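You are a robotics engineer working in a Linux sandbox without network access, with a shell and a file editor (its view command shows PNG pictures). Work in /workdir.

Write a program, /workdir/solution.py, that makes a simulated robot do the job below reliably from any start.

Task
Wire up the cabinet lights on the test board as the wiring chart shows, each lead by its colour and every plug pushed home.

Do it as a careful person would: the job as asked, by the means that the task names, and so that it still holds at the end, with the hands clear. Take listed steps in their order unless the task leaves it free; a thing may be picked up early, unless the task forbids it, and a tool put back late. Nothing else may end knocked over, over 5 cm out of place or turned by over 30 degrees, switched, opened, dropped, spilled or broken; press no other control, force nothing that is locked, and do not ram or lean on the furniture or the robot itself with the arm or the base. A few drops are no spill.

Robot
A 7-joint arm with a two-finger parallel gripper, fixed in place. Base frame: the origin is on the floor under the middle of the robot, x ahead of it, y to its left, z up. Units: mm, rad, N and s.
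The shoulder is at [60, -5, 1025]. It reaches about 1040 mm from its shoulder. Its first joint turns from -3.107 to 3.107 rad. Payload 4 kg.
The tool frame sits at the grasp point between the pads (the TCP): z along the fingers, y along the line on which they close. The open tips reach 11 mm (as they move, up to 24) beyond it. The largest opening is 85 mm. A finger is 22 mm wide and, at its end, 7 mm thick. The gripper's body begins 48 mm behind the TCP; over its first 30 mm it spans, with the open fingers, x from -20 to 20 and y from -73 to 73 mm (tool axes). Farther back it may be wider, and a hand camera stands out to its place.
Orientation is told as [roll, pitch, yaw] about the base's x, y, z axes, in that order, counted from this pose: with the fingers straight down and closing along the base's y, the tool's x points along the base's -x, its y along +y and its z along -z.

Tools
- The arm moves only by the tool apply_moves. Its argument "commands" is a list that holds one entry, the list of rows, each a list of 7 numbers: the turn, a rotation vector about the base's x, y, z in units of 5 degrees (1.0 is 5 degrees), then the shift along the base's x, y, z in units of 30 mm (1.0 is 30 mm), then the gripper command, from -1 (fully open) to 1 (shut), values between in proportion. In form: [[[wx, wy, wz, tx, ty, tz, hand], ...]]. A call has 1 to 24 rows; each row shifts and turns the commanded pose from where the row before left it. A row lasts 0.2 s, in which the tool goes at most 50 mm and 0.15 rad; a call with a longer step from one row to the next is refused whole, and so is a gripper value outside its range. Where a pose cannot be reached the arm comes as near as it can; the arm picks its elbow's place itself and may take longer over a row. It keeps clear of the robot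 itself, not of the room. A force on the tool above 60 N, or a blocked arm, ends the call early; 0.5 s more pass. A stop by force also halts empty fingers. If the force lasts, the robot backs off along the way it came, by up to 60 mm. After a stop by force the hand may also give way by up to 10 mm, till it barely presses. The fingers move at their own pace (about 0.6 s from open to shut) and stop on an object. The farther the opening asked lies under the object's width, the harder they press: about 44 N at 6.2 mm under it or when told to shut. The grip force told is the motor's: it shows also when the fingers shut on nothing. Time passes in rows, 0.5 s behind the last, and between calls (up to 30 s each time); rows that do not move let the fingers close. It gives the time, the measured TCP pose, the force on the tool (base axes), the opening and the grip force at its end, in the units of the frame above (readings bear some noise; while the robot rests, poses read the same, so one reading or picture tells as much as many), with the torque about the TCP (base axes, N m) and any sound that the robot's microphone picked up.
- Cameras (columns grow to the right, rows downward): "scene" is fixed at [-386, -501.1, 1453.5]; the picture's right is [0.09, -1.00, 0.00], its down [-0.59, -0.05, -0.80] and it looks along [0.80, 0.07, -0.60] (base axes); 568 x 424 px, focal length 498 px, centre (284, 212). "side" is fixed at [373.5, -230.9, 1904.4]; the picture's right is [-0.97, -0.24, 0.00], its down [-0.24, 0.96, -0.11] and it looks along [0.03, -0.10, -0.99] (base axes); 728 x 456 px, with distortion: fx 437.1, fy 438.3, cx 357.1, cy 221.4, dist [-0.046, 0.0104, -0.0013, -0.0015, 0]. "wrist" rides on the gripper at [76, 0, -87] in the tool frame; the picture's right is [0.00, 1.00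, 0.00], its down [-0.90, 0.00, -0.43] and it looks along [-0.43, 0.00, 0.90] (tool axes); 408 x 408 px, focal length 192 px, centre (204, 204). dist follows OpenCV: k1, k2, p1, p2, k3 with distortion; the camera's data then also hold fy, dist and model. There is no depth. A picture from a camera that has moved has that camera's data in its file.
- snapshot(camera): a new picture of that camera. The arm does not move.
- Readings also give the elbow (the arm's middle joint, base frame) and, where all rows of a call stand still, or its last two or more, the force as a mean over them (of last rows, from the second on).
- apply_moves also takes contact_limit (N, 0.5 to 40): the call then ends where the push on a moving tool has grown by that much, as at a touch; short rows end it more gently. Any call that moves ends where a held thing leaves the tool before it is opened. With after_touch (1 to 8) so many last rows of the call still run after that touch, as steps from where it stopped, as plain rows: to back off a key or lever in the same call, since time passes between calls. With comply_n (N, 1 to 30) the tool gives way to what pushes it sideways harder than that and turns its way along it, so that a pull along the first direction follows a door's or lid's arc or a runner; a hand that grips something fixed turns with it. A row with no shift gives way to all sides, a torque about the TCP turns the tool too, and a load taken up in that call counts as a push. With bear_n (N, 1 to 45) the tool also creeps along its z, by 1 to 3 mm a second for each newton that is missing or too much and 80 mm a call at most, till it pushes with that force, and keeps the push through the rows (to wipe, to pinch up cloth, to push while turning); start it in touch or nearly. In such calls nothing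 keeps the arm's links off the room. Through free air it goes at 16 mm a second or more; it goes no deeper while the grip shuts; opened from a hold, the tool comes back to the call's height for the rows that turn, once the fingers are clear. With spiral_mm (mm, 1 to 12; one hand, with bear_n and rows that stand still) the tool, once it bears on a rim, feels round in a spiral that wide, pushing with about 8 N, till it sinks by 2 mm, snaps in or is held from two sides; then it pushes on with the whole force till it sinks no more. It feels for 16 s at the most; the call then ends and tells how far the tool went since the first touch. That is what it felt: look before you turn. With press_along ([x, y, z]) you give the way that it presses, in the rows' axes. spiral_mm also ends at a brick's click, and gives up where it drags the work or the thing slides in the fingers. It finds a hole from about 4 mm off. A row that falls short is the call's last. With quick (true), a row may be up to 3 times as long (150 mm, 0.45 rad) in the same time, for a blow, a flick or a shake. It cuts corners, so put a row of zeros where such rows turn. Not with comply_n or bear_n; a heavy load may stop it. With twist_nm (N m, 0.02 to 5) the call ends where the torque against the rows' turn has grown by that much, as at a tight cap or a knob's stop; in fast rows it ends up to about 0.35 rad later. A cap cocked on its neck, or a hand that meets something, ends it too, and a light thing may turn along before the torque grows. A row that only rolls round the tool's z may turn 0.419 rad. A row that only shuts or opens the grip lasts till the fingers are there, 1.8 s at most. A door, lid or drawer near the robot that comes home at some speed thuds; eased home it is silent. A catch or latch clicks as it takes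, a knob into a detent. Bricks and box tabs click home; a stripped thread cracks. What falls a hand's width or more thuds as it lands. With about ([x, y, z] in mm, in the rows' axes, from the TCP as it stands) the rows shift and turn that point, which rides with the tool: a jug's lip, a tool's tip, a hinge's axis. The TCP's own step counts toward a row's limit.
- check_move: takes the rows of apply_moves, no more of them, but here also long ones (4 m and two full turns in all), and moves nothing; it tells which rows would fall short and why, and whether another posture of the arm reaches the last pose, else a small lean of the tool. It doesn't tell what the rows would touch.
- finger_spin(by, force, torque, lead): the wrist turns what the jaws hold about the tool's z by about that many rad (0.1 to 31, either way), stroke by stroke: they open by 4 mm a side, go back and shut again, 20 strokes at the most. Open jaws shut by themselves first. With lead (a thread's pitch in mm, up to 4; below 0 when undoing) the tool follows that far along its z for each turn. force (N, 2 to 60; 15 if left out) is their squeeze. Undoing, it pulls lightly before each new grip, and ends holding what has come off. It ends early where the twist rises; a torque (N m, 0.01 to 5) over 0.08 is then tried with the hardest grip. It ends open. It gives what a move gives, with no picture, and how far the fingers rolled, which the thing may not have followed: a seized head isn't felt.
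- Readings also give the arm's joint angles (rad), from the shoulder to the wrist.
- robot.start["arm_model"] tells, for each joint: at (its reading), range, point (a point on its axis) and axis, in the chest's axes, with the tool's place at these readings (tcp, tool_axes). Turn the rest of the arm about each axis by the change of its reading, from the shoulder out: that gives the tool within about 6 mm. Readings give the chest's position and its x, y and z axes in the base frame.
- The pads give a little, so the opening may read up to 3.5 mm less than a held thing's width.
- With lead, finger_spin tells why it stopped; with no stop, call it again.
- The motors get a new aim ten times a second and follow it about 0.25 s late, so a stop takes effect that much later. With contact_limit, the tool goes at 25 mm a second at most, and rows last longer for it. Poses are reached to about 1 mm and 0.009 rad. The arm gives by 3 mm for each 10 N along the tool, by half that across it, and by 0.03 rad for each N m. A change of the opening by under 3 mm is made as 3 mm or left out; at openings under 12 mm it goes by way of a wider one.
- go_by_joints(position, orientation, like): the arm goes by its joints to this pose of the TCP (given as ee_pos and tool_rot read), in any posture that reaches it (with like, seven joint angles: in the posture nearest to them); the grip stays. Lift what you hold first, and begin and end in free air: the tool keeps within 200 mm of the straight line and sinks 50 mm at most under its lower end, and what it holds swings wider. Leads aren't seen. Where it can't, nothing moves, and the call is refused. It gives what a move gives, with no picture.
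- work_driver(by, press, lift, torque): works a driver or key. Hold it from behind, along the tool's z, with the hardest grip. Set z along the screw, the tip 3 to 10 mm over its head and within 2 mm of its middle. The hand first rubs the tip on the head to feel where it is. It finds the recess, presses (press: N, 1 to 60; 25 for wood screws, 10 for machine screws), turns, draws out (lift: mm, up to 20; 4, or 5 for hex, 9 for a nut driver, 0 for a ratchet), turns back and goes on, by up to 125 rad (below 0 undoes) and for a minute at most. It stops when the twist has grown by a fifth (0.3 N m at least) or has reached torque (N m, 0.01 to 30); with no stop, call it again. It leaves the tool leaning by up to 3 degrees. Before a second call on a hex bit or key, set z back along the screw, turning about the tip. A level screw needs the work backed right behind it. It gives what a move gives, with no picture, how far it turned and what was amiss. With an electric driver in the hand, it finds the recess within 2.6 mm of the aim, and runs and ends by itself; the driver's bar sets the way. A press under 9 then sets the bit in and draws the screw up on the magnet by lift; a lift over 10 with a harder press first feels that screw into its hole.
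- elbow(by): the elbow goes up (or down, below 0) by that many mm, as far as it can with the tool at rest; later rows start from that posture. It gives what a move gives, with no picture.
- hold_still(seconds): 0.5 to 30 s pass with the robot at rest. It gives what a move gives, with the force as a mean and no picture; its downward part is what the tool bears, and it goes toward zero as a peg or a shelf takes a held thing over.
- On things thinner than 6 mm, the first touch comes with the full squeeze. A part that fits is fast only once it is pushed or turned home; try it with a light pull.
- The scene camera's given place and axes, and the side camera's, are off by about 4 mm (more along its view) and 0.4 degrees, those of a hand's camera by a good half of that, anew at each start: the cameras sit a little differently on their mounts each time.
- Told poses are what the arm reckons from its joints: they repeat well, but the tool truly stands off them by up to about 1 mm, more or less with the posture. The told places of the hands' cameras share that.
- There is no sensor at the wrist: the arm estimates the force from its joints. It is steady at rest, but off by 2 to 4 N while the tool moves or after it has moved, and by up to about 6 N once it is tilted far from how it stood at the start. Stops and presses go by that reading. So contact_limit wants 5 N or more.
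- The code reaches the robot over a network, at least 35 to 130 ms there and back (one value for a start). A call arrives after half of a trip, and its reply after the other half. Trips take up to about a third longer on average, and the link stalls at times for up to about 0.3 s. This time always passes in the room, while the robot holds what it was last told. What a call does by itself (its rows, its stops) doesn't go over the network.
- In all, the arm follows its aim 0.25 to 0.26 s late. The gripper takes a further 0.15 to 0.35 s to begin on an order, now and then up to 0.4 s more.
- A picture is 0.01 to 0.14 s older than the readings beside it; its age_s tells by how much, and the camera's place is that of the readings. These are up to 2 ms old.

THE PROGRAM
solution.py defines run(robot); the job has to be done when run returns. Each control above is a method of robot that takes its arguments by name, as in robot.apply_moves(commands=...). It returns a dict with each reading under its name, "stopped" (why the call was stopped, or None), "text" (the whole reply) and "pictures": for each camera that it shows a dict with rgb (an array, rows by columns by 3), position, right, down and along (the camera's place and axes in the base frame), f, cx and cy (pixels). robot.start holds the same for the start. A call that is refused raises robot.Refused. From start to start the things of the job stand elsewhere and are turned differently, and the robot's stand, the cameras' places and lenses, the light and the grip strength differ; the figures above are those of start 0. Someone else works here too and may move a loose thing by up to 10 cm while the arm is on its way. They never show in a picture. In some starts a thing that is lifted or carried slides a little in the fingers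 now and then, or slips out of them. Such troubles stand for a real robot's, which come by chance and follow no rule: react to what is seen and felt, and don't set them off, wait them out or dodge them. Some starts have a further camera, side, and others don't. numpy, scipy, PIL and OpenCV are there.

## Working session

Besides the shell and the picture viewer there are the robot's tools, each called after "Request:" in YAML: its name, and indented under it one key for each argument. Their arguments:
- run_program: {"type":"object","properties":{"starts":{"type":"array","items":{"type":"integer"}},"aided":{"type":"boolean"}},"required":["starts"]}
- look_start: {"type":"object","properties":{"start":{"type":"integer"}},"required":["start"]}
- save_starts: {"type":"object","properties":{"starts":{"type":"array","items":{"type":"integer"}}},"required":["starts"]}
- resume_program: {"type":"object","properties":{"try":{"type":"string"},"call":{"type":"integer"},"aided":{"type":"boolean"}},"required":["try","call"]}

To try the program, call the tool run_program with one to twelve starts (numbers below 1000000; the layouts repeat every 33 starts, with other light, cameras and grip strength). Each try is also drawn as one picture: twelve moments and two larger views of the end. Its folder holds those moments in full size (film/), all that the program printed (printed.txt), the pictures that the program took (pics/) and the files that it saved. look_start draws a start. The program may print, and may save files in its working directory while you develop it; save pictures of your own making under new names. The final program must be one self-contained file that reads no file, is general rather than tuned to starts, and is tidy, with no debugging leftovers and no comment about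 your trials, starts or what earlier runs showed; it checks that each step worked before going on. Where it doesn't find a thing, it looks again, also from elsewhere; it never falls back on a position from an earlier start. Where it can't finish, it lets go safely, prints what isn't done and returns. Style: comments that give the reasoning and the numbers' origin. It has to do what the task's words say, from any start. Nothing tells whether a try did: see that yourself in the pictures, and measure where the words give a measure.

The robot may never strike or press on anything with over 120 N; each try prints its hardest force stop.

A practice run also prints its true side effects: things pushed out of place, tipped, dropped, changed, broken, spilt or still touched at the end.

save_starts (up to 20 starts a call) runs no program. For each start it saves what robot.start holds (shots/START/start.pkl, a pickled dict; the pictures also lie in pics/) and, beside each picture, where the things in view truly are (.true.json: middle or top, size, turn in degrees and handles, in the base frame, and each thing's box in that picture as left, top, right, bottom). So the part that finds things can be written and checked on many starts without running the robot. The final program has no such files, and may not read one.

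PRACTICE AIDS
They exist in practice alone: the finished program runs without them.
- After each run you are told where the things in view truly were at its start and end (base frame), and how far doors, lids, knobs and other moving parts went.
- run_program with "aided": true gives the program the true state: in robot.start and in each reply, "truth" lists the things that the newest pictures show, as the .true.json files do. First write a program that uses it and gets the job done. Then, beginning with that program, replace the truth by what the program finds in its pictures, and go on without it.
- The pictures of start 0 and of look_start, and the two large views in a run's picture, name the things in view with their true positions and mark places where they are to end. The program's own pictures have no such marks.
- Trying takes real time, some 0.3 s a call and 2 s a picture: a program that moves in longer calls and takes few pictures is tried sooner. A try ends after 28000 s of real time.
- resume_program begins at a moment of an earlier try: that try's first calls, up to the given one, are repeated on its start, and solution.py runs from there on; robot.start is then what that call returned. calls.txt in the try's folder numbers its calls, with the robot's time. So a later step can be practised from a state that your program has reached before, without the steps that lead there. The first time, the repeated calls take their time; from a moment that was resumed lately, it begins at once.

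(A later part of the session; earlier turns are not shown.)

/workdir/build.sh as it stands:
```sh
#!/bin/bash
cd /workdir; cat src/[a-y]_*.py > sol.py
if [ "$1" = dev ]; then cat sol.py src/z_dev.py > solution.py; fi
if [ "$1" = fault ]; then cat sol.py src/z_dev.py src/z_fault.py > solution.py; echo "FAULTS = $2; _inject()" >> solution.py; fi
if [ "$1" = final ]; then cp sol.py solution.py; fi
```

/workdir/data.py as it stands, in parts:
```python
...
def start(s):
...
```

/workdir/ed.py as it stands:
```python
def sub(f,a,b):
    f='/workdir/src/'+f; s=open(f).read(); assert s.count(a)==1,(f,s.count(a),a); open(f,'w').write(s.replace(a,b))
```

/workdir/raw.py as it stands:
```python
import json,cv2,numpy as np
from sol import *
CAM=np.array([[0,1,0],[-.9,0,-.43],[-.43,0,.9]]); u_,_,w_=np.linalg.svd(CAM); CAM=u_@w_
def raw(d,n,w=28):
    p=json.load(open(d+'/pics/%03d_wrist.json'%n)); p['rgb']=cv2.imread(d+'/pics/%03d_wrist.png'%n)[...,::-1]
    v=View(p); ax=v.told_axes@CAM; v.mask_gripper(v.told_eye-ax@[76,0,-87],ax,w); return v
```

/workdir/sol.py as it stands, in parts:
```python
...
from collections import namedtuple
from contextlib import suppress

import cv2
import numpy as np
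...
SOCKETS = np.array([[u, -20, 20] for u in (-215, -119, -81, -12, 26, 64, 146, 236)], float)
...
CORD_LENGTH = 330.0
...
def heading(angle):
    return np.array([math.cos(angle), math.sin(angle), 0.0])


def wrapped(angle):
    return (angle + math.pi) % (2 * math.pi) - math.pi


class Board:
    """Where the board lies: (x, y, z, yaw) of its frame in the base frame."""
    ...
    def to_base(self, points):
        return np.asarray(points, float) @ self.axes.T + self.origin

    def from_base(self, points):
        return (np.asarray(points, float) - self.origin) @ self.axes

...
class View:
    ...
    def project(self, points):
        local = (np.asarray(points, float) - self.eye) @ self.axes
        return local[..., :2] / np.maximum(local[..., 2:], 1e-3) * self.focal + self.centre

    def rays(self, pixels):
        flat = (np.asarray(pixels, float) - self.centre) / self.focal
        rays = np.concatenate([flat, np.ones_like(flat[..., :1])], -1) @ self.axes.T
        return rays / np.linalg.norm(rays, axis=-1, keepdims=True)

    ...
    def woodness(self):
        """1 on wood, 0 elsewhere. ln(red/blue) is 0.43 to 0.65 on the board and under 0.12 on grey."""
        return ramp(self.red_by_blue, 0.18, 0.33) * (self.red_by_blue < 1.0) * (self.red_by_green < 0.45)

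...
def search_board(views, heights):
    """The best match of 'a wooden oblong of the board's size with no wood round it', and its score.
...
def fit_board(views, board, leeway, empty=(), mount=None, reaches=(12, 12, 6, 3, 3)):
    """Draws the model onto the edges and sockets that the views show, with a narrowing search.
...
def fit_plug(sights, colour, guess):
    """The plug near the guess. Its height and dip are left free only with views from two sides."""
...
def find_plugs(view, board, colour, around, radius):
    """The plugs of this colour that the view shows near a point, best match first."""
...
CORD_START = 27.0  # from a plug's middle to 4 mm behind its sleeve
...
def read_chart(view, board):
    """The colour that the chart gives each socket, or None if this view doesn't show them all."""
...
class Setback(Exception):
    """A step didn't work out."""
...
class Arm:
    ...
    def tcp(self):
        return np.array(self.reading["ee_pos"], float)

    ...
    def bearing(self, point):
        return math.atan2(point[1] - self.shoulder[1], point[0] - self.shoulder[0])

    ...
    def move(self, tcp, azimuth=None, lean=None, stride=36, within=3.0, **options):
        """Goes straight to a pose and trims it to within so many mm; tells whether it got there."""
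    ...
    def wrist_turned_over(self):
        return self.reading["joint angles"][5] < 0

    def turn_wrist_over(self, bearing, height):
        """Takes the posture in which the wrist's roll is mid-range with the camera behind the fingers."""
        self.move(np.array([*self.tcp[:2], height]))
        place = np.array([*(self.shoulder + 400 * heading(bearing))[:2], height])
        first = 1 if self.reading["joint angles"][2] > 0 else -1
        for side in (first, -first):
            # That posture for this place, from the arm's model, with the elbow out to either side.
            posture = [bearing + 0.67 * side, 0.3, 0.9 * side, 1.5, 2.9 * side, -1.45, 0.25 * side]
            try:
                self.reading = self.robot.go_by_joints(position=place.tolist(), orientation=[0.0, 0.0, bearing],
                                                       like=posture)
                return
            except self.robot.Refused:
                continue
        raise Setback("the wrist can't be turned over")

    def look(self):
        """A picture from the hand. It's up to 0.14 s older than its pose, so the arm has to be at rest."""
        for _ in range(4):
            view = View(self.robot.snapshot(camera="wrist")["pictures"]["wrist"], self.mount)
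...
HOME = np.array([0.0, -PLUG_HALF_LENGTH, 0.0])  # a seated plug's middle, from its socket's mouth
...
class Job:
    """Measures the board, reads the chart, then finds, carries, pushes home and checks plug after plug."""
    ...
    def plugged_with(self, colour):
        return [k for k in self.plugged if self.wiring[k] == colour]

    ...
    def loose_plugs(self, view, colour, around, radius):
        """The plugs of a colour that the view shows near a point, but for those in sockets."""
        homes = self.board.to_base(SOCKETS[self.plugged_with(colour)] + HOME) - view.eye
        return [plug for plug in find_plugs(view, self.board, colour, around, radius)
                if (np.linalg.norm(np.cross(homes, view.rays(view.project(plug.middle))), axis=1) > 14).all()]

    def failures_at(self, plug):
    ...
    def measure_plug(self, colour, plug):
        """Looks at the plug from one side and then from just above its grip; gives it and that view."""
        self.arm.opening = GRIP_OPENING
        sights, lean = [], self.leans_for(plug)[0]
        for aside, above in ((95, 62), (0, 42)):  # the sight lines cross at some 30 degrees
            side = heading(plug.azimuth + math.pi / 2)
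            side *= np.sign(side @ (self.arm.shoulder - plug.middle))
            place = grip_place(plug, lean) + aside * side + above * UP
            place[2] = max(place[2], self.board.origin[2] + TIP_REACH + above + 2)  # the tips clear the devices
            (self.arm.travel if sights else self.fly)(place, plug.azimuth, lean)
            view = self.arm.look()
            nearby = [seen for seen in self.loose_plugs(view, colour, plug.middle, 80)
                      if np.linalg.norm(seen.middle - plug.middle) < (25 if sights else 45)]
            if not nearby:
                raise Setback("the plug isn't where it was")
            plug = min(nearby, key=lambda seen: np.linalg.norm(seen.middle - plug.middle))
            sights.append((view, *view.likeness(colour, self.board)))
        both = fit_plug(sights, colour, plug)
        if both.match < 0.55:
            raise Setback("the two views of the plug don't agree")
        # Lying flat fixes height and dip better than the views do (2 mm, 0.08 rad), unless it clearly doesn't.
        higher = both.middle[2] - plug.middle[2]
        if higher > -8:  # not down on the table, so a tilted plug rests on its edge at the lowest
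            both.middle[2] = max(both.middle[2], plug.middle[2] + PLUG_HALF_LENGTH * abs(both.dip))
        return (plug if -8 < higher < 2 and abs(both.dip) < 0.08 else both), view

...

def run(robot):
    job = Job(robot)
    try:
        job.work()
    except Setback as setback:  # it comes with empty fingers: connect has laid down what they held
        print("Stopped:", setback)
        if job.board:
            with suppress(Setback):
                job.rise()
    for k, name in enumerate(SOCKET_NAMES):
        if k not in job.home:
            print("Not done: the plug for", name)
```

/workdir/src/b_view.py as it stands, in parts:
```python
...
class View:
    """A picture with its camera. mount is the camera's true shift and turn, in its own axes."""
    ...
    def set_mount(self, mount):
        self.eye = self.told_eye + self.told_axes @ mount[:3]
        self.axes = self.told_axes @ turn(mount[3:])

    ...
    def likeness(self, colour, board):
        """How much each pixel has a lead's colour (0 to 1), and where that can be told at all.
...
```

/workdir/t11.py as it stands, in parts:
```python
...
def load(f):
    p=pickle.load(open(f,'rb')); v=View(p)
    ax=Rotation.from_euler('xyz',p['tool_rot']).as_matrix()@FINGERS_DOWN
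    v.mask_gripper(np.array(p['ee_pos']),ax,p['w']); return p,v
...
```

View /workdir/v/a.png

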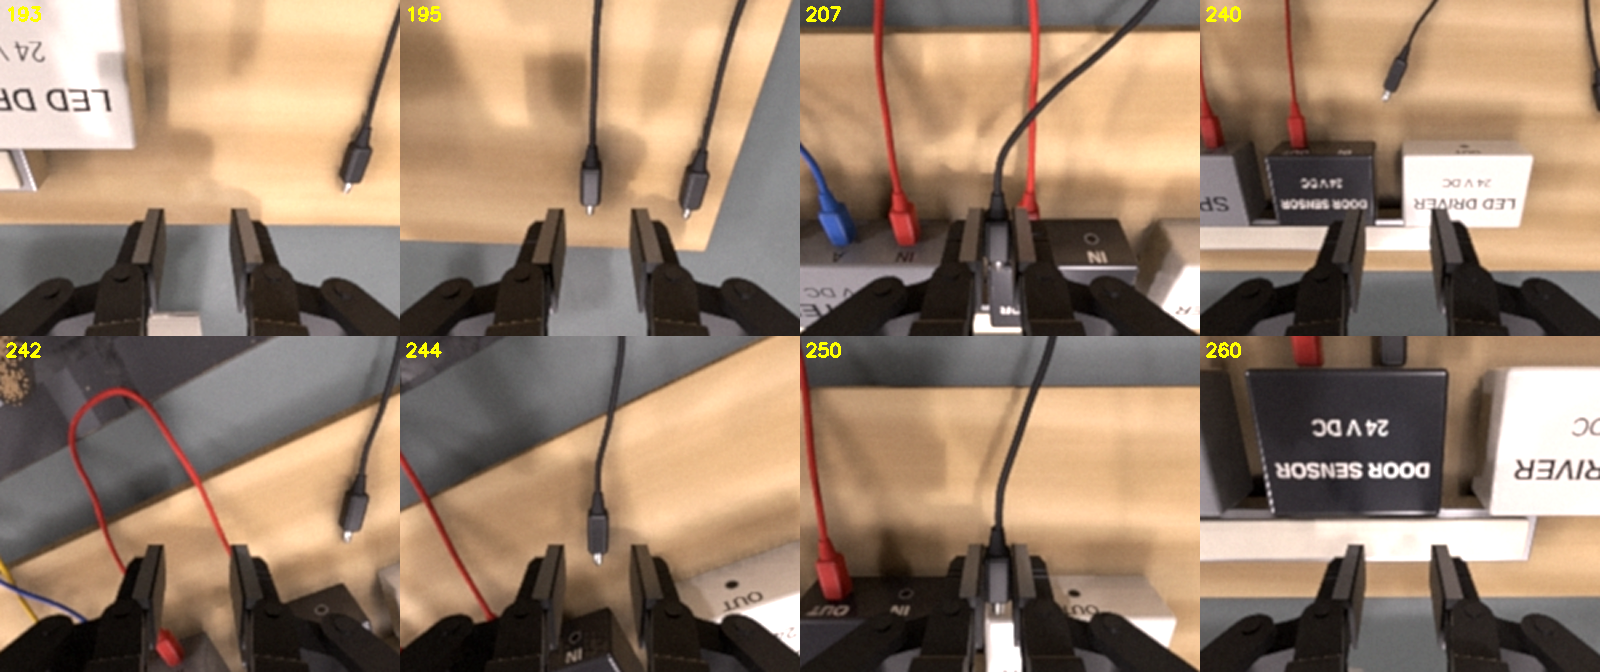

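```bash
cd /workdir && cat > t22.py <<'E'
from raw import *
import glob,final_v1 as o,sol
d='runs/018_start250001'
ns=[int(f.split('/')[-1][:3]) for f in sorted(glob.glob(d+'/pics/*_wrist.png'))][1:]
print(ns[:9])
V=[raw(d,n,85) for n in ns[:6]]
b,m,f,n=fit_board(V,Board([453,-425,761,math.radians(-135)]),[15,15,.3,.03],range(8),np.zeros(6)); print(b.pose,m,f,n)
for pair,at in (((193,195),[-388,70,6]),((242,244),[-165,-72,6])):
 for M in (o,sol):
  S=[]
  for n in pair:
    v=raw(d,n); v.set_mount(m); w=M.View.__new__(M.View); w.__dict__=v.__dict__
    p=min(M.find_plugs(w,b,'black',b.to_base(at),80),key=lambda p:np.linalg.norm(p.middle-b.to_base(at))); S.append((w,*w.likeness('black',b)))
    print('  ',n,b.from_base(p.middle).round(1),round(p.match,2))
  q=M.fit_plug(S,'black',p); print(M.__name__,b.from_base(q.middle).round(1),'dip',round(q.dip,3),round(q.match,2))
E
python3 t22.py
```

```text
[5, 8, 21, 24, 26, 29, 32, 34, 37]
[ 453.68945747 -423.92213847  760.99176927   -2.35717555] [ 1.40925823e+00  7.92540955e-01 -2.00264688e+00 -1.55473279e-03
 -2.75468886e-03  6.88318882e-04] 0.764489420423183 12
   193 [-388.7   72.1    6. ] 0.77
   195 [-385.7   71.6    6. ] 0.81
final_v1 [-385.7   68.4   10.5] dip -0.062 0.8
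   193 [-388.5   72.1    6. ] 0.83
   195 [-385.7   71.6    6. ] 0.82
sol [-385.7   68.6   10.3] dip -0.058 0.84
   242 [-158.6  -74.9    6. ] 0.76
   244 [-158.6  -74.5    6. ] 0.87
final_v1 [-158.6  -74.8    6. ] dip 0.008 0.81
   242 [-158.7  -75.4    6. ] 0.83
   244 [-158.6  -74.5    6. ] 0.87
sol [-158.6  -74.7    5.9] dip 0.009 0.85
```

```bash
cd /workdir && python3 - <<'E'
import glob,re,numpy as np
R=[]
for f in glob.glob('runs/01[1-7]_*/log.txt'):
    L=open(f).read().split('\n')
    for a,b in zip(L,L[1:]):
        if a.startswith('fit_plug') and b.startswith('measure_plug'):
            m=re.search(r'Plug\(\[(.*?)\] az(\S+) dip(\S+) m([\d.]+)\)(?: err\[(.*?)\] (\S+) tilt(\S+))?',a)
            p=np.array(m[1].split(),float); ez=float(m[5].split()[2]) if m[5] else np.nan
            R.append([*p,float(m[3]),ez,float(m[7]) if m[7] and m[7]!='None' else np.nan])
R=np.array(R); print(len(R))
print('z',np.percentile(R[:,2],[0,2,10,50,90,98,100]),'dip',np.percentile(R[:,3],[0,2,10,50,90,98,100]))
print(R[(R[:,2]>7.9)|(np.abs(R[:,3])>4)].tolist())
E
```

```text
275
z [-17.7   -17.252   2.9     4.8     6.6     7.4     8.7  ] dip [-6.  -4.  -2.   1.   4.6  8.  11. ]
[[281.6, -7.0, 5.5, -5.0, -0.2, 90.0], [278.6, -11.1, 7.4, -5.0, 1.9, 90.0], [241.6, -84.1, 2.9, 6.0, -2.8, 90.0], [-359.9, -29.1, 3.8, 6.0, -2.1, 90.0], [15.1, -48.1, 8.5, -6.0, 2.2, 88.0], [387.3, 74.9, 3.8, 5.0, -2.3, 90.0], [249.3, -74.7, 3.4, 7.0, -3.1, 90.0], [-387.1, 69.7, 8.7, -2.0, 1.7, 90.0], [388.0, 74.1, 4.2, 6.0, -2.7, 90.0], [241.9, -79.2, 2.0, 5.0, -4.9, 90.0], [-262.4, -78.5, 4.8, 8.0, -2.1, 90.0], [387.9, 72.5, 4.5, 6.0, -1.9, 90.0], [244.9, -86.2, 3.5, 6.0, -2.7, 90.0], [-388.7, 74.4, 2.3, 8.0, -3.7, 90.0], [251.8, -79.7, 3.2, 5.0, -0.7, 90.0], [29.1, -52.8, 5.5, 8.0, 0.6, 87.0], [-308.3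, -59.0, 8.1, -1.0, 1.9, 90.0], [124.9, -147.0, -16.6, 5.0, -2.9, 90.0], [125.3, -146.6, -17.6, 5.0, -3.8, 90.0], [125.2, -146.9, -17.7, 5.0, -3.9, 90.0], [386.5, 71.9, 5.1, 6.0, -2.1, 90.0], [245.5, -82.3, 1.8, 5.0, -5.4, 90.0], [-242.1, -97.2, 3.9, 6.0, -3.3, 91.0], [-68.1, -55.0, 8.1, 1.0, -0.2, 87.0], [388.0, 73.2, 2.8, 6.0, -4.8, 90.0], [243.2, -80.7, 2.3, 6.0, -5.3, 90.0], [-388.2, 74.0, 3.3, 7.0, -4.2, 90.0], [-285.1, -110.3, 2.8, 10.0, -4.5, 90.0], [-284.6, -110.7, 3.0, 11.0, -4.3, 90.0], [-284.8, -110.6, 3.2, 9.0, -4.2, 90.0], [-284.4, -111.5, 3.4, 8.0, -4.1, 90.0], [-297.2, 76.3, 4.2, 6.0, -3.5, 90.0], [443.0, 73.6, 4.2, 7.0, -2.1, 90.0], [251.2, -102.5, 4.2, 5.0, -4.0, 93.0]]
```

```bash
cd /workdir && python3 - <<'E'
from ed import sub
sub('g_job.py','''        # Lying flat fixes height and dip better than the views do (2 mm, 0.08 rad), unless it clearly doesn't.
''','''        # The views tell height and dip only to 5 mm and 0.2 rad; within that the plug is taken to lie flat.
''')
sub('g_job.py','''-8 < higher < 2 and abs(both.dip) < 0.08''','''-8 < higher < 5 and abs(both.dip) < 0.2''')
sub('g_job.py','''            if not nearby:
                raise Setback("the plug isn't where it was")
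            plug = min(nearby, key=lambda seen: np.linalg.norm(seen.middle - plug.middle))
            sights.append((view, *view.likeness(colour, self.board)))
        both = fit_plug(sights, colour, plug)
        if both.match < 0.55:
''','''            sights.append((view, *view.likeness(colour, self.board)))
            # The hand's shadow can spoil the match; for a plug that was seen here before, a weaker one will do.
            plug = min(nearby or [fit_plug(sights[-1:], colour, plug)],
                       key=lambda seen: np.linalg.norm(seen.middle - plug.middle))
            if plug.match < 0.5:
                raise Setback("the plug isn't where it was")
        both = fit_plug(sights, colour, plug)
        if both.match < 0.5:
''')
sub('g_job.py','''        """The plugs of a colour that the view shows near a point, but for those in sockets."""
        homes = self.board.to_base(SOCKETS[self.plugged_with(colour)] + HOME) - view.eye
        return [plug for plug in find_plugs(view, self.board, colour, around, radius)
                if (np.linalg.norm(np.cross(homes, view.rays(view.project(plug.middle))), axis=1) > 14).all()]
''','''        """The plugs of a colour that the view shows near a point: none in a socket, none beyond its lead's reach."""
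        homes = self.board.to_base(SOCKETS[self.plugged_with(colour)] + HOME)
        return [plug for plug in find_plugs(view, self.board, colour, around, radius)
                if all(np.linalg.norm(np.cross(home - view.eye, view.rays(view.project(plug.middle)))) > 14
                       and np.linalg.norm(home - plug.middle) < CORD_LENGTH + 2 * CORD_START for home in homes)]
''')
sub('f_arm.py','''        """Takes the posture in which the wrist's roll is mid-range with the camera behind the fingers."""
        self.move(np.array([*self.tcp[:2], height]))
        place = np.array([*(self.shoulder + 400 * heading(bearing))[:2], height])
        first = 1 if self.reading["joint angles"][2] > 0 else -1
        for side in (first, -first):
            # That posture for this place, from the arm's model, with the elbow out to either side.
            posture = [bearing + 0.67 * side, 0.3, 0.9 * side, 1.5, 2.9 * side, -1.45, 0.25 * side]
            try:
                self.reading = self.robot.go_by_joints(position=place.tolist(), orientation=[0.0, 0.0, bearing],
                                                       like=posture)
                return
            except self.robot.Refused:
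                continue
        raise Setback("the wrist can't be turned over")
''','''        """Takes the posture in which the wrist's roll is mid-range with the camera behind the fingers.

        The hand swings out on the way, and the move is refused where that strays too far from the
        straight line. Any place near the bearing will do, so several are offered.
        """
        self.move(np.array([*self.tcp[:2], height]))
        first = 1 if self.reading["joint angles"][2] > 0 else -1
        for aside, radius, side in product((0, 0.3, -0.3, 0.6, -0.6), (400, 450, 350), (first, -first)):
            azimuth = bearing + aside
            place = [*(self.shoulder + radius * heading(azimuth))[:2].tolist(), height]
            # That posture for such a place, from the arm's model, with the elbow out to either side.
            posture = [azimuth + 0.67 * side, 0.3, 0.9 * side, 1.5, 2.9 * side, -1.45, 0.25 * side]
            with suppress(self.robot.Refused):
                self.reading = self.robot.go_by_joints(position=place, orientation=[0.0, 0.0, azimuth], like=posture)
                if self.wrist_turned_over:
                    return
        raise Setback("the wrist can't be turned over")
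''')
sub('a_model.py','from contextlib import suppress\n','from contextlib import suppress\nfrom itertools import product\n')
E
./build.sh; python3 - <<'E'
import pickle,glob,numpy as np,json
P=[]
for n in list(range(33))+[30277]:
    s=pickle.load(open('/workdir/shots/%d/start.pkl'%n,'rb'))
    P.append((n,s['ee_pos'],s['joint angles']))
open('/workdir/solution.py','w').write(open('/workdir/sol.py').read()+'\nPOSES='+repr(P)+'''
def run(robot):
    job=Job(robot); arm=job.arm; rng=np.random.default_rng(int(abs(robot.start['ee_pos'][0])*10))
    g=robot.go_by_joints; count=[0]
    class R:
        Refused=robot.Refused; apply_moves=staticmethod(robot.apply_moves)
        def go_by_joints(s,**k): count[0]+=1; return g(**k)
    arm.robot=R(); out=[]; f=open('log.txt','w')
    for i in rng.permutation(len(POSES))[:26]:
        n,p,q=POSES[i]; p=[p[0],p[1],job.safe_height]
        try: arm.reading=g(position=p,orientation=[0.,0.,0.],like=q)
        except robot.Refused: out.append('-'); continue
        b=arm.bearing(p)+rng.normal()*(0.15 if abs(arm.bearing(p))>.6 else .3); b=float(np.clip(b,-1,1)); count[0]=0
        q0=np.round(arm.reading['joint angles'],1)
        try: arm.turn_wrist_over(b,job.safe_height); out.append(str(count[0]))
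        except Setback: out.append('FAIL')
        print(n,q0,round(b,2),out[-1],np.round(arm.reading['joint angles'],1),arm.reading['stopped'],file=f,flush=True)
    print(' '.join(out))
''')
E
python3 -c "import solution"
```

```text
(no output)
```

Request:
run_program:
  starts: [30277,5]
  aided: true

```text
start 30277: the program ran to its end; ended at 688 s after 82 calls; force stops 0; side effects: none; picture: runs/021_start30277/film.png
truly, at the start (base frame, mm): black lead middle [683.0, -167.0, 763.0]; black plug middle [770.0, -228.0, 767.0], turned -140.0 degrees; black plug middle [727.0, -263.0, 767.0], turned -140.0 degrees; red lead middle [614.0, -224.0, 763.0]; red plug middle [701.0, -285.0, 767.0], turned -140.0 degrees; red plug middle [657.0, -321.0, 767.0], turned -140.0 degrees; blue lead middle [44.0, -696.0, 763.0]; blue plug middle [131.0, -757.0, 767.0], turned -140.0 degrees; blue plug middle [87.0, -793.0, 767.0], turned -140.0 degrees; yellow lead middle [113.0, -639.0, 763.0]; yellow plug middle [200.0, -699.0, 767.0], turned -140.0 degrees; yellow plug middle [157.0, -735.0, 767.0], turned -140.0 degrees; light test board middle [383.0, -455.0, 772.0], turned -140.0 degrees
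truly, at the end (base frame, mm): black lead middle [683.0, -167.0, 763.0]; black plug middle [770.0, -228.0, 767.0], turned -140.0 degrees; black plug middle [727.0, -263.0, 767.0], turned -140.0 degrees; red lead middle [614.0, -224.0, 763.0]; red plug middle [701.0, -285.0, 767.0], turned -140.0 degrees; red plug middle [657.0, -321.0, 767.0], turned -140.0 degrees; blue lead middle [44.0, -696.0, 763.0]; blue plug middle [131.0, -757.0, 767.0], turned -140.0 degrees; blue plug middle [87.0, -793.0, 767.0], turned -140.0 degrees; yellow lead middle [113.0, -639.0, 763.0]; yellow plug middle [200.0, -699.0, 767.0], turned -140.0 degrees; yellow plug middle [157.0, -735.0, 767.0], turned -140.0 degrees
1 - 1 2 1 1 3 1 1 1 2 1 1 1 1 1 3 1 1 2 1 1 1 1 2 -

start 5: the program ran to its end; ended at 618 s after 75 calls; force stops 0; side effects: none; picture: runs/021_start5/film.png
truly, at the start (base frame, mm): black lead middle [461.0, 429.0, 763.0]; black plug middle [564.0, 454.0, 767.0], turned -92.0 degrees; black plug middle [562.0, 398.0, 767.0], turned -92.0 degrees; red lead middle [458.0, 339.0, 763.0]; red plug middle [561.0, 364.0, 767.0], turned -92.0 degrees; red plug middle [559.0, 308.0, 767.0], turned -92.0 degrees; blue lead middle [434.0, -400.0, 763.0]; blue plug middle [536.0, -375.0, 767.0], turned -92.0 degrees; blue plug middle [534.0, -431.0, 767.0], turned -92.0 degrees; yellow lead middle [436.0, -310.0, 763.0]; yellow plug middle [539.0, -285.0, 767.0], turned -92.0 degrees; yellow plug middle [537.0, -341.0, 767.0], turned -92.0 degrees; light test board middle [477.0, 14.0, 772.0], turned -92.0 degrees; wiring chart middle [781.0, 80.0, 877.0], turned -106.0 degrees
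truly, at the end (base frame, mm): black lead middle [461.0, 429.0, 763.0]; black plug middle [564.0, 454.0, 767.0], turned -92.0 degrees; black plug middle [562.0, 398.0, 767.0], turned -92.0 degrees; red lead middle [458.0, 339.0, 763.0]; red plug middle [561.0, 364.0, 767.0], turned -92.0 degrees; red plug middle [559.0, 308.0, 767.0], turned -92.0 degrees; blue lead middle [434.0, -400.0, 763.0]; blue plug middle [536.0, -375.0, 767.0], turned -92.0 degrees; blue plug middle [534.0, -431.0, 767.0], turned -92.0 degrees; yellow lead middle [436.0, -310.0, 763.0]; yellow plug middle [539.0, -285.0, 767.0], turned -92.0 degrees; yellow plug middle [537.0, -341.0, 767.0], turned -92.0 degrees; light test board middle [477.0, 14.0, 772.0], turned -92.0 degrees
1 1 1 - - 1 1 2 1 2 1 1 2 1 1 - 1 1 3 1 - 1 1 1 1 1
```

```bash
cd /workdir && ./build.sh final; grep -hE "^(14|20) |\] [-0-9.]+ [23] " runs/021_*/log.txt | sed 's/  */ /g'
```

```text
8 [-1. 0.3 0.1 1.4 -0. 1.4 -2.1] -0.94 2 [-1.6 0.3 -0.8 1.5 -2.9 -1.4 -0.2] None
30277 [-0.9 0.2 0. 1.5 -0. 1.4 -2.2] -1.0 3 [-0.4 0.4 1. 1.4 2.8 -1.5 0.3] None
16 [-1.4 0.3 0.1 1.3 -0. 1.5 -1.6] -1.0 2 [-1.6 0.3 -0.8 1.5 -2.9 -1.4 -0.2] None
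20 [ 2.1 -0.8 1.4 1.5 0.8 1.8 2.5] -0.48 3 [ 0.1 0.4 0.9 1.4 2.8 -1.5 0.3] None
5 [-0.5 0.4 -1.1 1.5 0.3 1.5 2.5] 0.17 2 [ 0.8 0.3 0.9 1.5 2.9 -1.4 0.2] None
14 [ 2.1 -0.7 1.4 1.6 0.7 1.7 2.4] -0.45 1 [ 0.2 0.3 0.9 1.5 2.9 -1.4 0.2] None
9 [-0.2 0.4 -0.8 1.3 0.3 1.5 2.6] 0.04 2 [ 0.7 0.3 0.9 1.5 2.9 -1.4 0.2] None
11 [-1.1 0.3 0.1 1.4 -0. 1.4 -1.9] -1.0 2 [-1.6 0.3 -0.9 1.5 -2.9 -1.5 -0.2] None
7 [-1.3 0.3 0.1 1.4 -0. 1.4 -1.8] -1.0 2 [-1.6 0.3 -0.8 1.5 -2.9 -1.4 -0.2] None
20 [ 2.1 -0.8 1.4 1.5 0.8 1.7 2.5] 0.11 1 [ 0.8 0.3 0.9 1.5 2.9 -1.4 0.2] None
6 [-0.8 0.3 0.4 1.4 -0.1 1.5 -1.9] -1.0 2 [-1.6 0.3 -0.8 1.5 -2.9 -1.4 -0.2] None
25 [-1.1 0.3 0.1 1.4 -0. 1.4 -2. ] -1.0 3 [-0.4 0.4 1. 1.4 2.8 -1.5 0.4] None
14 [ 2.1 -0.7 1.3 1.6 0.7 1.7 2.4] -0.3 1 [ 0.4 0.3 0.9 1.5 2.9 -1.4 0.2] None
```

Request:
save_starts:
  starts: [400001,400102,400203,400304,400405,400506,400607,400708,400809,400910,401011,401112,401213,401314,401415,401516,401617,401718,401819,401920]

```text
shots/400001: start.pkl, pics/000_scene.true.json, pics/000_wrist.true.json, pics/000_side.true.json
shots/400102: start.pkl, pics/000_scene.true.json, pics/000_wrist.true.json, pics/000_side.true.json
shots/400203: start.pkl, pics/000_scene.true.json, pics/000_wrist.true.json, pics/000_side.true.json
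shots/400304: start.pkl, pics/000_scene.true.json, pics/000_wrist.true.json, pics/000_side.true.json
shots/400405: start.pkl, pics/000_scene.true.json, pics/000_wrist.true.json, pics/000_side.true.json
shots/400506: start.pkl, pics/000_scene.true.json, pics/000_wrist.true.json, pics/000_side.true.json
shots/400607: start.pkl, pics/000_scene.true.json, pics/000_wrist.true.json, pics/000_side.true.json
shots/400708: start.pkl, pics/000_scene.true.json, pics/000_wrist.true.json, pics/000_side.true.json
shots/400809: start.pkl, pics/000_scene.true.json, pics/000_wrist.true.json, pics/000_side.true.json
shots/400910: start.pkl, pics/000_scene.true.json, pics/000_wrist.true.json, pics/000_side.true.json
shots/401011: start.pkl, pics/000_scene.true.json, pics/000_wrist.true.json, pics/000_side.true.json
shots/401112: start.pkl, pics/000_scene.true.json, pics/000_wrist.true.json, pics/000_side.true.json
shots/401213: start.pkl, pics/000_scene.true.json, pics/000_wrist.true.json, pics/000_side.true.json
shots/401314: start.pkl, pics/000_scene.true.json, pics/000_wrist.true.json, pics/000_side.true.json
shots/401415: start.pkl, pics/000_scene.true.json, pics/000_wrist.true.json, pics/000_side.true.json
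shots/401516: start.pkl, pics/000_scene.true.json, pics/000_wrist.true.json, pics/000_side.true.json
shots/401617: start.pkl, pics/000_scene.true.json, pics/000_wrist.true.json, pics/000_side.true.json
shots/401718: start.pkl, pics/000_scene.true.json, pics/000_wrist.true.json, pics/000_side.true.json
shots/401819: start.pkl, pics/000_scene.true.json, pics/000_wrist.true.json, pics/000_side.true.json
shots/401920: start.pkl, pics/000_scene.true.json, pics/000_wrist.true.json, pics/000_side.true.json
```

Request:
save_starts:
  starts: [402021,402122,402223,402324,402425,402526,402627,402728,402829,402930,403031,403132,403233,403334,403435,403536,403637,403738,403839,403940]

```text
shots/402021: start.pkl, pics/000_scene.true.json, pics/000_wrist.true.json, pics/000_side.true.json
shots/402122: start.pkl, pics/000_scene.true.json, pics/000_wrist.true.json, pics/000_side.true.json
shots/402223: start.pkl, pics/000_scene.true.json, pics/000_wrist.true.json, pics/000_side.true.json
shots/402324: start.pkl, pics/000_scene.true.json, pics/000_wrist.true.json, pics/000_side.true.json
shots/402425: start.pkl, pics/000_scene.true.json, pics/000_wrist.true.json, pics/000_side.true.json
shots/402526: start.pkl, pics/000_scene.true.json, pics/000_wrist.true.json, pics/000_side.true.json
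shots/402627: start.pkl, pics/000_scene.true.json, pics/000_wrist.true.json, pics/000_side.true.json
shots/402728: start.pkl, pics/000_scene.true.json, pics/000_wrist.true.json, pics/000_side.true.json
shots/402829: start.pkl, pics/000_scene.true.json, pics/000_wrist.true.json, pics/000_side.true.json
shots/402930: start.pkl, pics/000_scene.true.json, pics/000_wrist.true.json, pics/000_side.true.json
shots/403031: start.pkl, pics/000_scene.true.json, pics/000_wrist.true.json, pics/000_side.true.json
shots/403132: start.pkl, pics/000_scene.true.json, pics/000_wrist.true.json, pics/000_side.true.json
shots/403233: start.pkl, pics/000_scene.true.json, pics/000_wrist.true.json, pics/000_side.true.json
shots/403334: start.pkl, pics/000_scene.true.json, pics/000_wrist.true.json, pics/000_side.true.json
shots/403435: start.pkl, pics/000_scene.true.json, pics/000_wrist.true.json, pics/000_side.true.json
shots/403536: start.pkl, pics/000_scene.true.json, pics/000_wrist.true.json, pics/000_side.true.json
shots/403637: start.pkl, pics/000_scene.true.json, pics/000_wrist.true.json, pics/000_side.true.json
shots/403738: start.pkl, pics/000_scene.true.json, pics/000_wrist.true.json, pics/000_side.true.json
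shots/403839: start.pkl, pics/000_scene.true.json, pics/000_wrist.true.json, pics/000_side.true.json
shots/403940: start.pkl, pics/000_scene.true.json, pics/000_wrist.true.json, pics/000_side.true.json
```

```bash
cd /workdir && cat > t23.py <<'E'
import pickle,glob,json,sys
from sol import *
W='black black red red blue yellow yellow blue'.split()
def truth(n):
    for m in (n,n%33):
        for f in glob.glob('shots/%d/pics/*.true.json'%m):
            T=json.load(open(f)); T=T if isinstance(T,list) else T.get('things',T)
            P={t['name']:t for t in T if 'lead' in t['name']}
            if 'black lead' in P and 'blue lead' in P:
                a,b=np.array(P['black lead']['centre']),np.array(P['blue lead']['centre']); y=math.atan2(*(b-a)[1::-1])
                return (a+b)/2+31*heading(y+math.pi/2),y
for d in sorted(glob.glob('shots/4?????'))[int(sys.argv[1])::2]:
    n=int(d[6:]); s=pickle.load(open(d+'/start.pkl','rb')); v=View(s['pictures']['scene'])
    b,sc=search_board([v],np.arange(560.,1001,20)); o,y=truth(n); t=Board([*o[:2],761,y])
    print(n,'%.2f'%sc,(b.origin-t.origin).round(),round(math.degrees(wrapped(b.yaw-y))),{None:'none'}.get(None) if (w:=read_chart(v,t)) is None else w==W,'q',np.round(s['joint angles'],1)[[1,2,5]],np.round(s['tool_rot'],1)[2],flush=True)
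E
export OMP_NUM_THREADS=1; (python3 t23.py 0 & python3 t23.py 1; wait) | sed 's/  */ /g' | sort -k2
```

```text
403233 0.53 [169. 914. 99.] -20 True q [ 0.6 -1.5 1.6] -0.0
402021 0.77 [ 6. -5. -1.] 1 True q [-0.8 1.4 1.8] 0.0
400102 0.79 [ 8. 3. -1.] 0 True q [ 0.3 -0. 1.2] 0.0
402122 0.82 [-6. 14. -1.] 1 True q [-0.7 1.4 1.7] 0.0
403536 0.83 [ 1. 12. -1.] 1 True q [0.3 0. 1.3] 0.0
403940 0.84 [ 7. 3. -1.] 0 True q [0.3 0.2 1.4] 0.0
402627 0.84 [-10. -16. -1.] -1 True q [0.5 0.6 1.3] 0.0
401819 0.84 [-12. 4. -1.] 2 True q [0.2 0.4 1.5] 0.0
401718 0.84 [-20. -15. 19.] 0 True q [ 0.5 -0.5 1.4] 0.0
400203 0.85 [ 1. -8. -1.] 1 True q [ 0.3 -0.8 1.2] 0.0
402223 0.85 [ 3. -12. -1.] 0 True q [0.3 0. 1.4] 0.0
402829 0.85 [ 6. 6. -1.] 1 True q [0.3 0. 1.3] -0.0
403435 0.85 [ 7. 3. -1.] 0 True q [0.3 0. 1.4] 0.0
400304 0.85 [-1. 6. -1.] 0 True q [0.5 0.6 1.5] 0.0
401415 0.85 [-12. 15. -1.] 0 True q [ 0.5 -0.3 1.4] 0.0
402526 0.85 [-13. -8. -1.] -1 True q [0.4 0.3 1.3] 0.0
400001 0.85 [-2. -0. -1.] 1 True q [0.2 0.4 1.5] -0.0
402728 0.87 [ 1. 1. -1.] -1 True q [0.4 0. 1.3] -0.0
403839 0.87 [-0. -5. -1.] 1 True q [0.2 0.2 1.4] 0.0
403031 0.87 [-1. -6. -1.] -1 True q [0.4 0.4 1.4] 0.0
400506 0.87 [-10. 25. 19.] 1 True q [0.3 0. 1.3] 0.0
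401617 0.87 [-4. 18. -1.] 0 True q [0.4 0. 1.4] 0.0
402930 0.87 [18. 30. 39.] 0 True q [0.3 0. 1.3] 0.0
403334 0.88 [ 8. 10. -1.] 1 True q [0.5 0.7 1.3] 0.0
402324 0.90 [ 2. 5. -1.] -1 True q [0.2 0.5 1.5] 0.0
402425 0.90 [ 3. -1. -1.] 1 True q [0.5 0.3 1.4] 0.0
403637 0.90 [-11. -4. -1.] 0 True q [0.4 0. 1.2] 0.0
400910 0.90 [-4. -4. -1.] 0 True q [0.5 0.7 1.3] 0.0
403738 0.91 [ 7. 5. -1.] 0 True q [0.3 0. 1.4] 0.0
400405 0.91 [-23. -15. -1.] 0 True q [0.5 0.5 1.5] 0.0
400607 0.91 [-3. 3. -1.] 0 True q [0.3 0.4 1.5] 0.0
400809 0.92 [ 5. -2. -21.] -1 True q [0.3 0. 1.3] 0.0
401314 0.92 [ 5. 0. -1.] -1 True q [-0.9 1.4 1.7] -0.0
401920 0.92 [ 5. 6. -1.] 0 True q [0.3 0.4 1.5] 0.0
403132 0.92 [-12. -7. -21.] -1 True q [0.3 0. 1.3] 0.0
401011 0.94 [ 0. -5. -21.] 0 True q [0.3 0. 1.2] -0.0
401112 0.94 [ 7. 5. 19.] 0 True q [0.4 0. 1.3] 0.0
401213 0.94 [-0. 7. -1.] 0 True q [0.2 0. 1.3] 0.0
401516 0.95 [ 2. 7. -1.] -1 True q [0.3 0. 1.2] 0.0
400708 0.95 [-3. -5. -1.] 0 True q [0.4 0.4 1.4] 0.0
```

```bash
cd /workdir && python3 - <<'E'
import pickle
from sol import *
s=pickle.load(open('shots/403233/start.pkl','rb')); v=View(s['pictures']['scene'])
print(s['ee_pos'],s['joint angles'])
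cv2.imwrite('v/a.png',np.hstack([v.rgb[...,::-1],np.repeat(v.woodness()[...,None]*255,3,2)]).astype(np.uint8))
E
```

```text
[453.1, 9.3, 1080.7] [-0.85, 0.553, -1.456, 1.497, 0.548, 1.573, 2.555]
```

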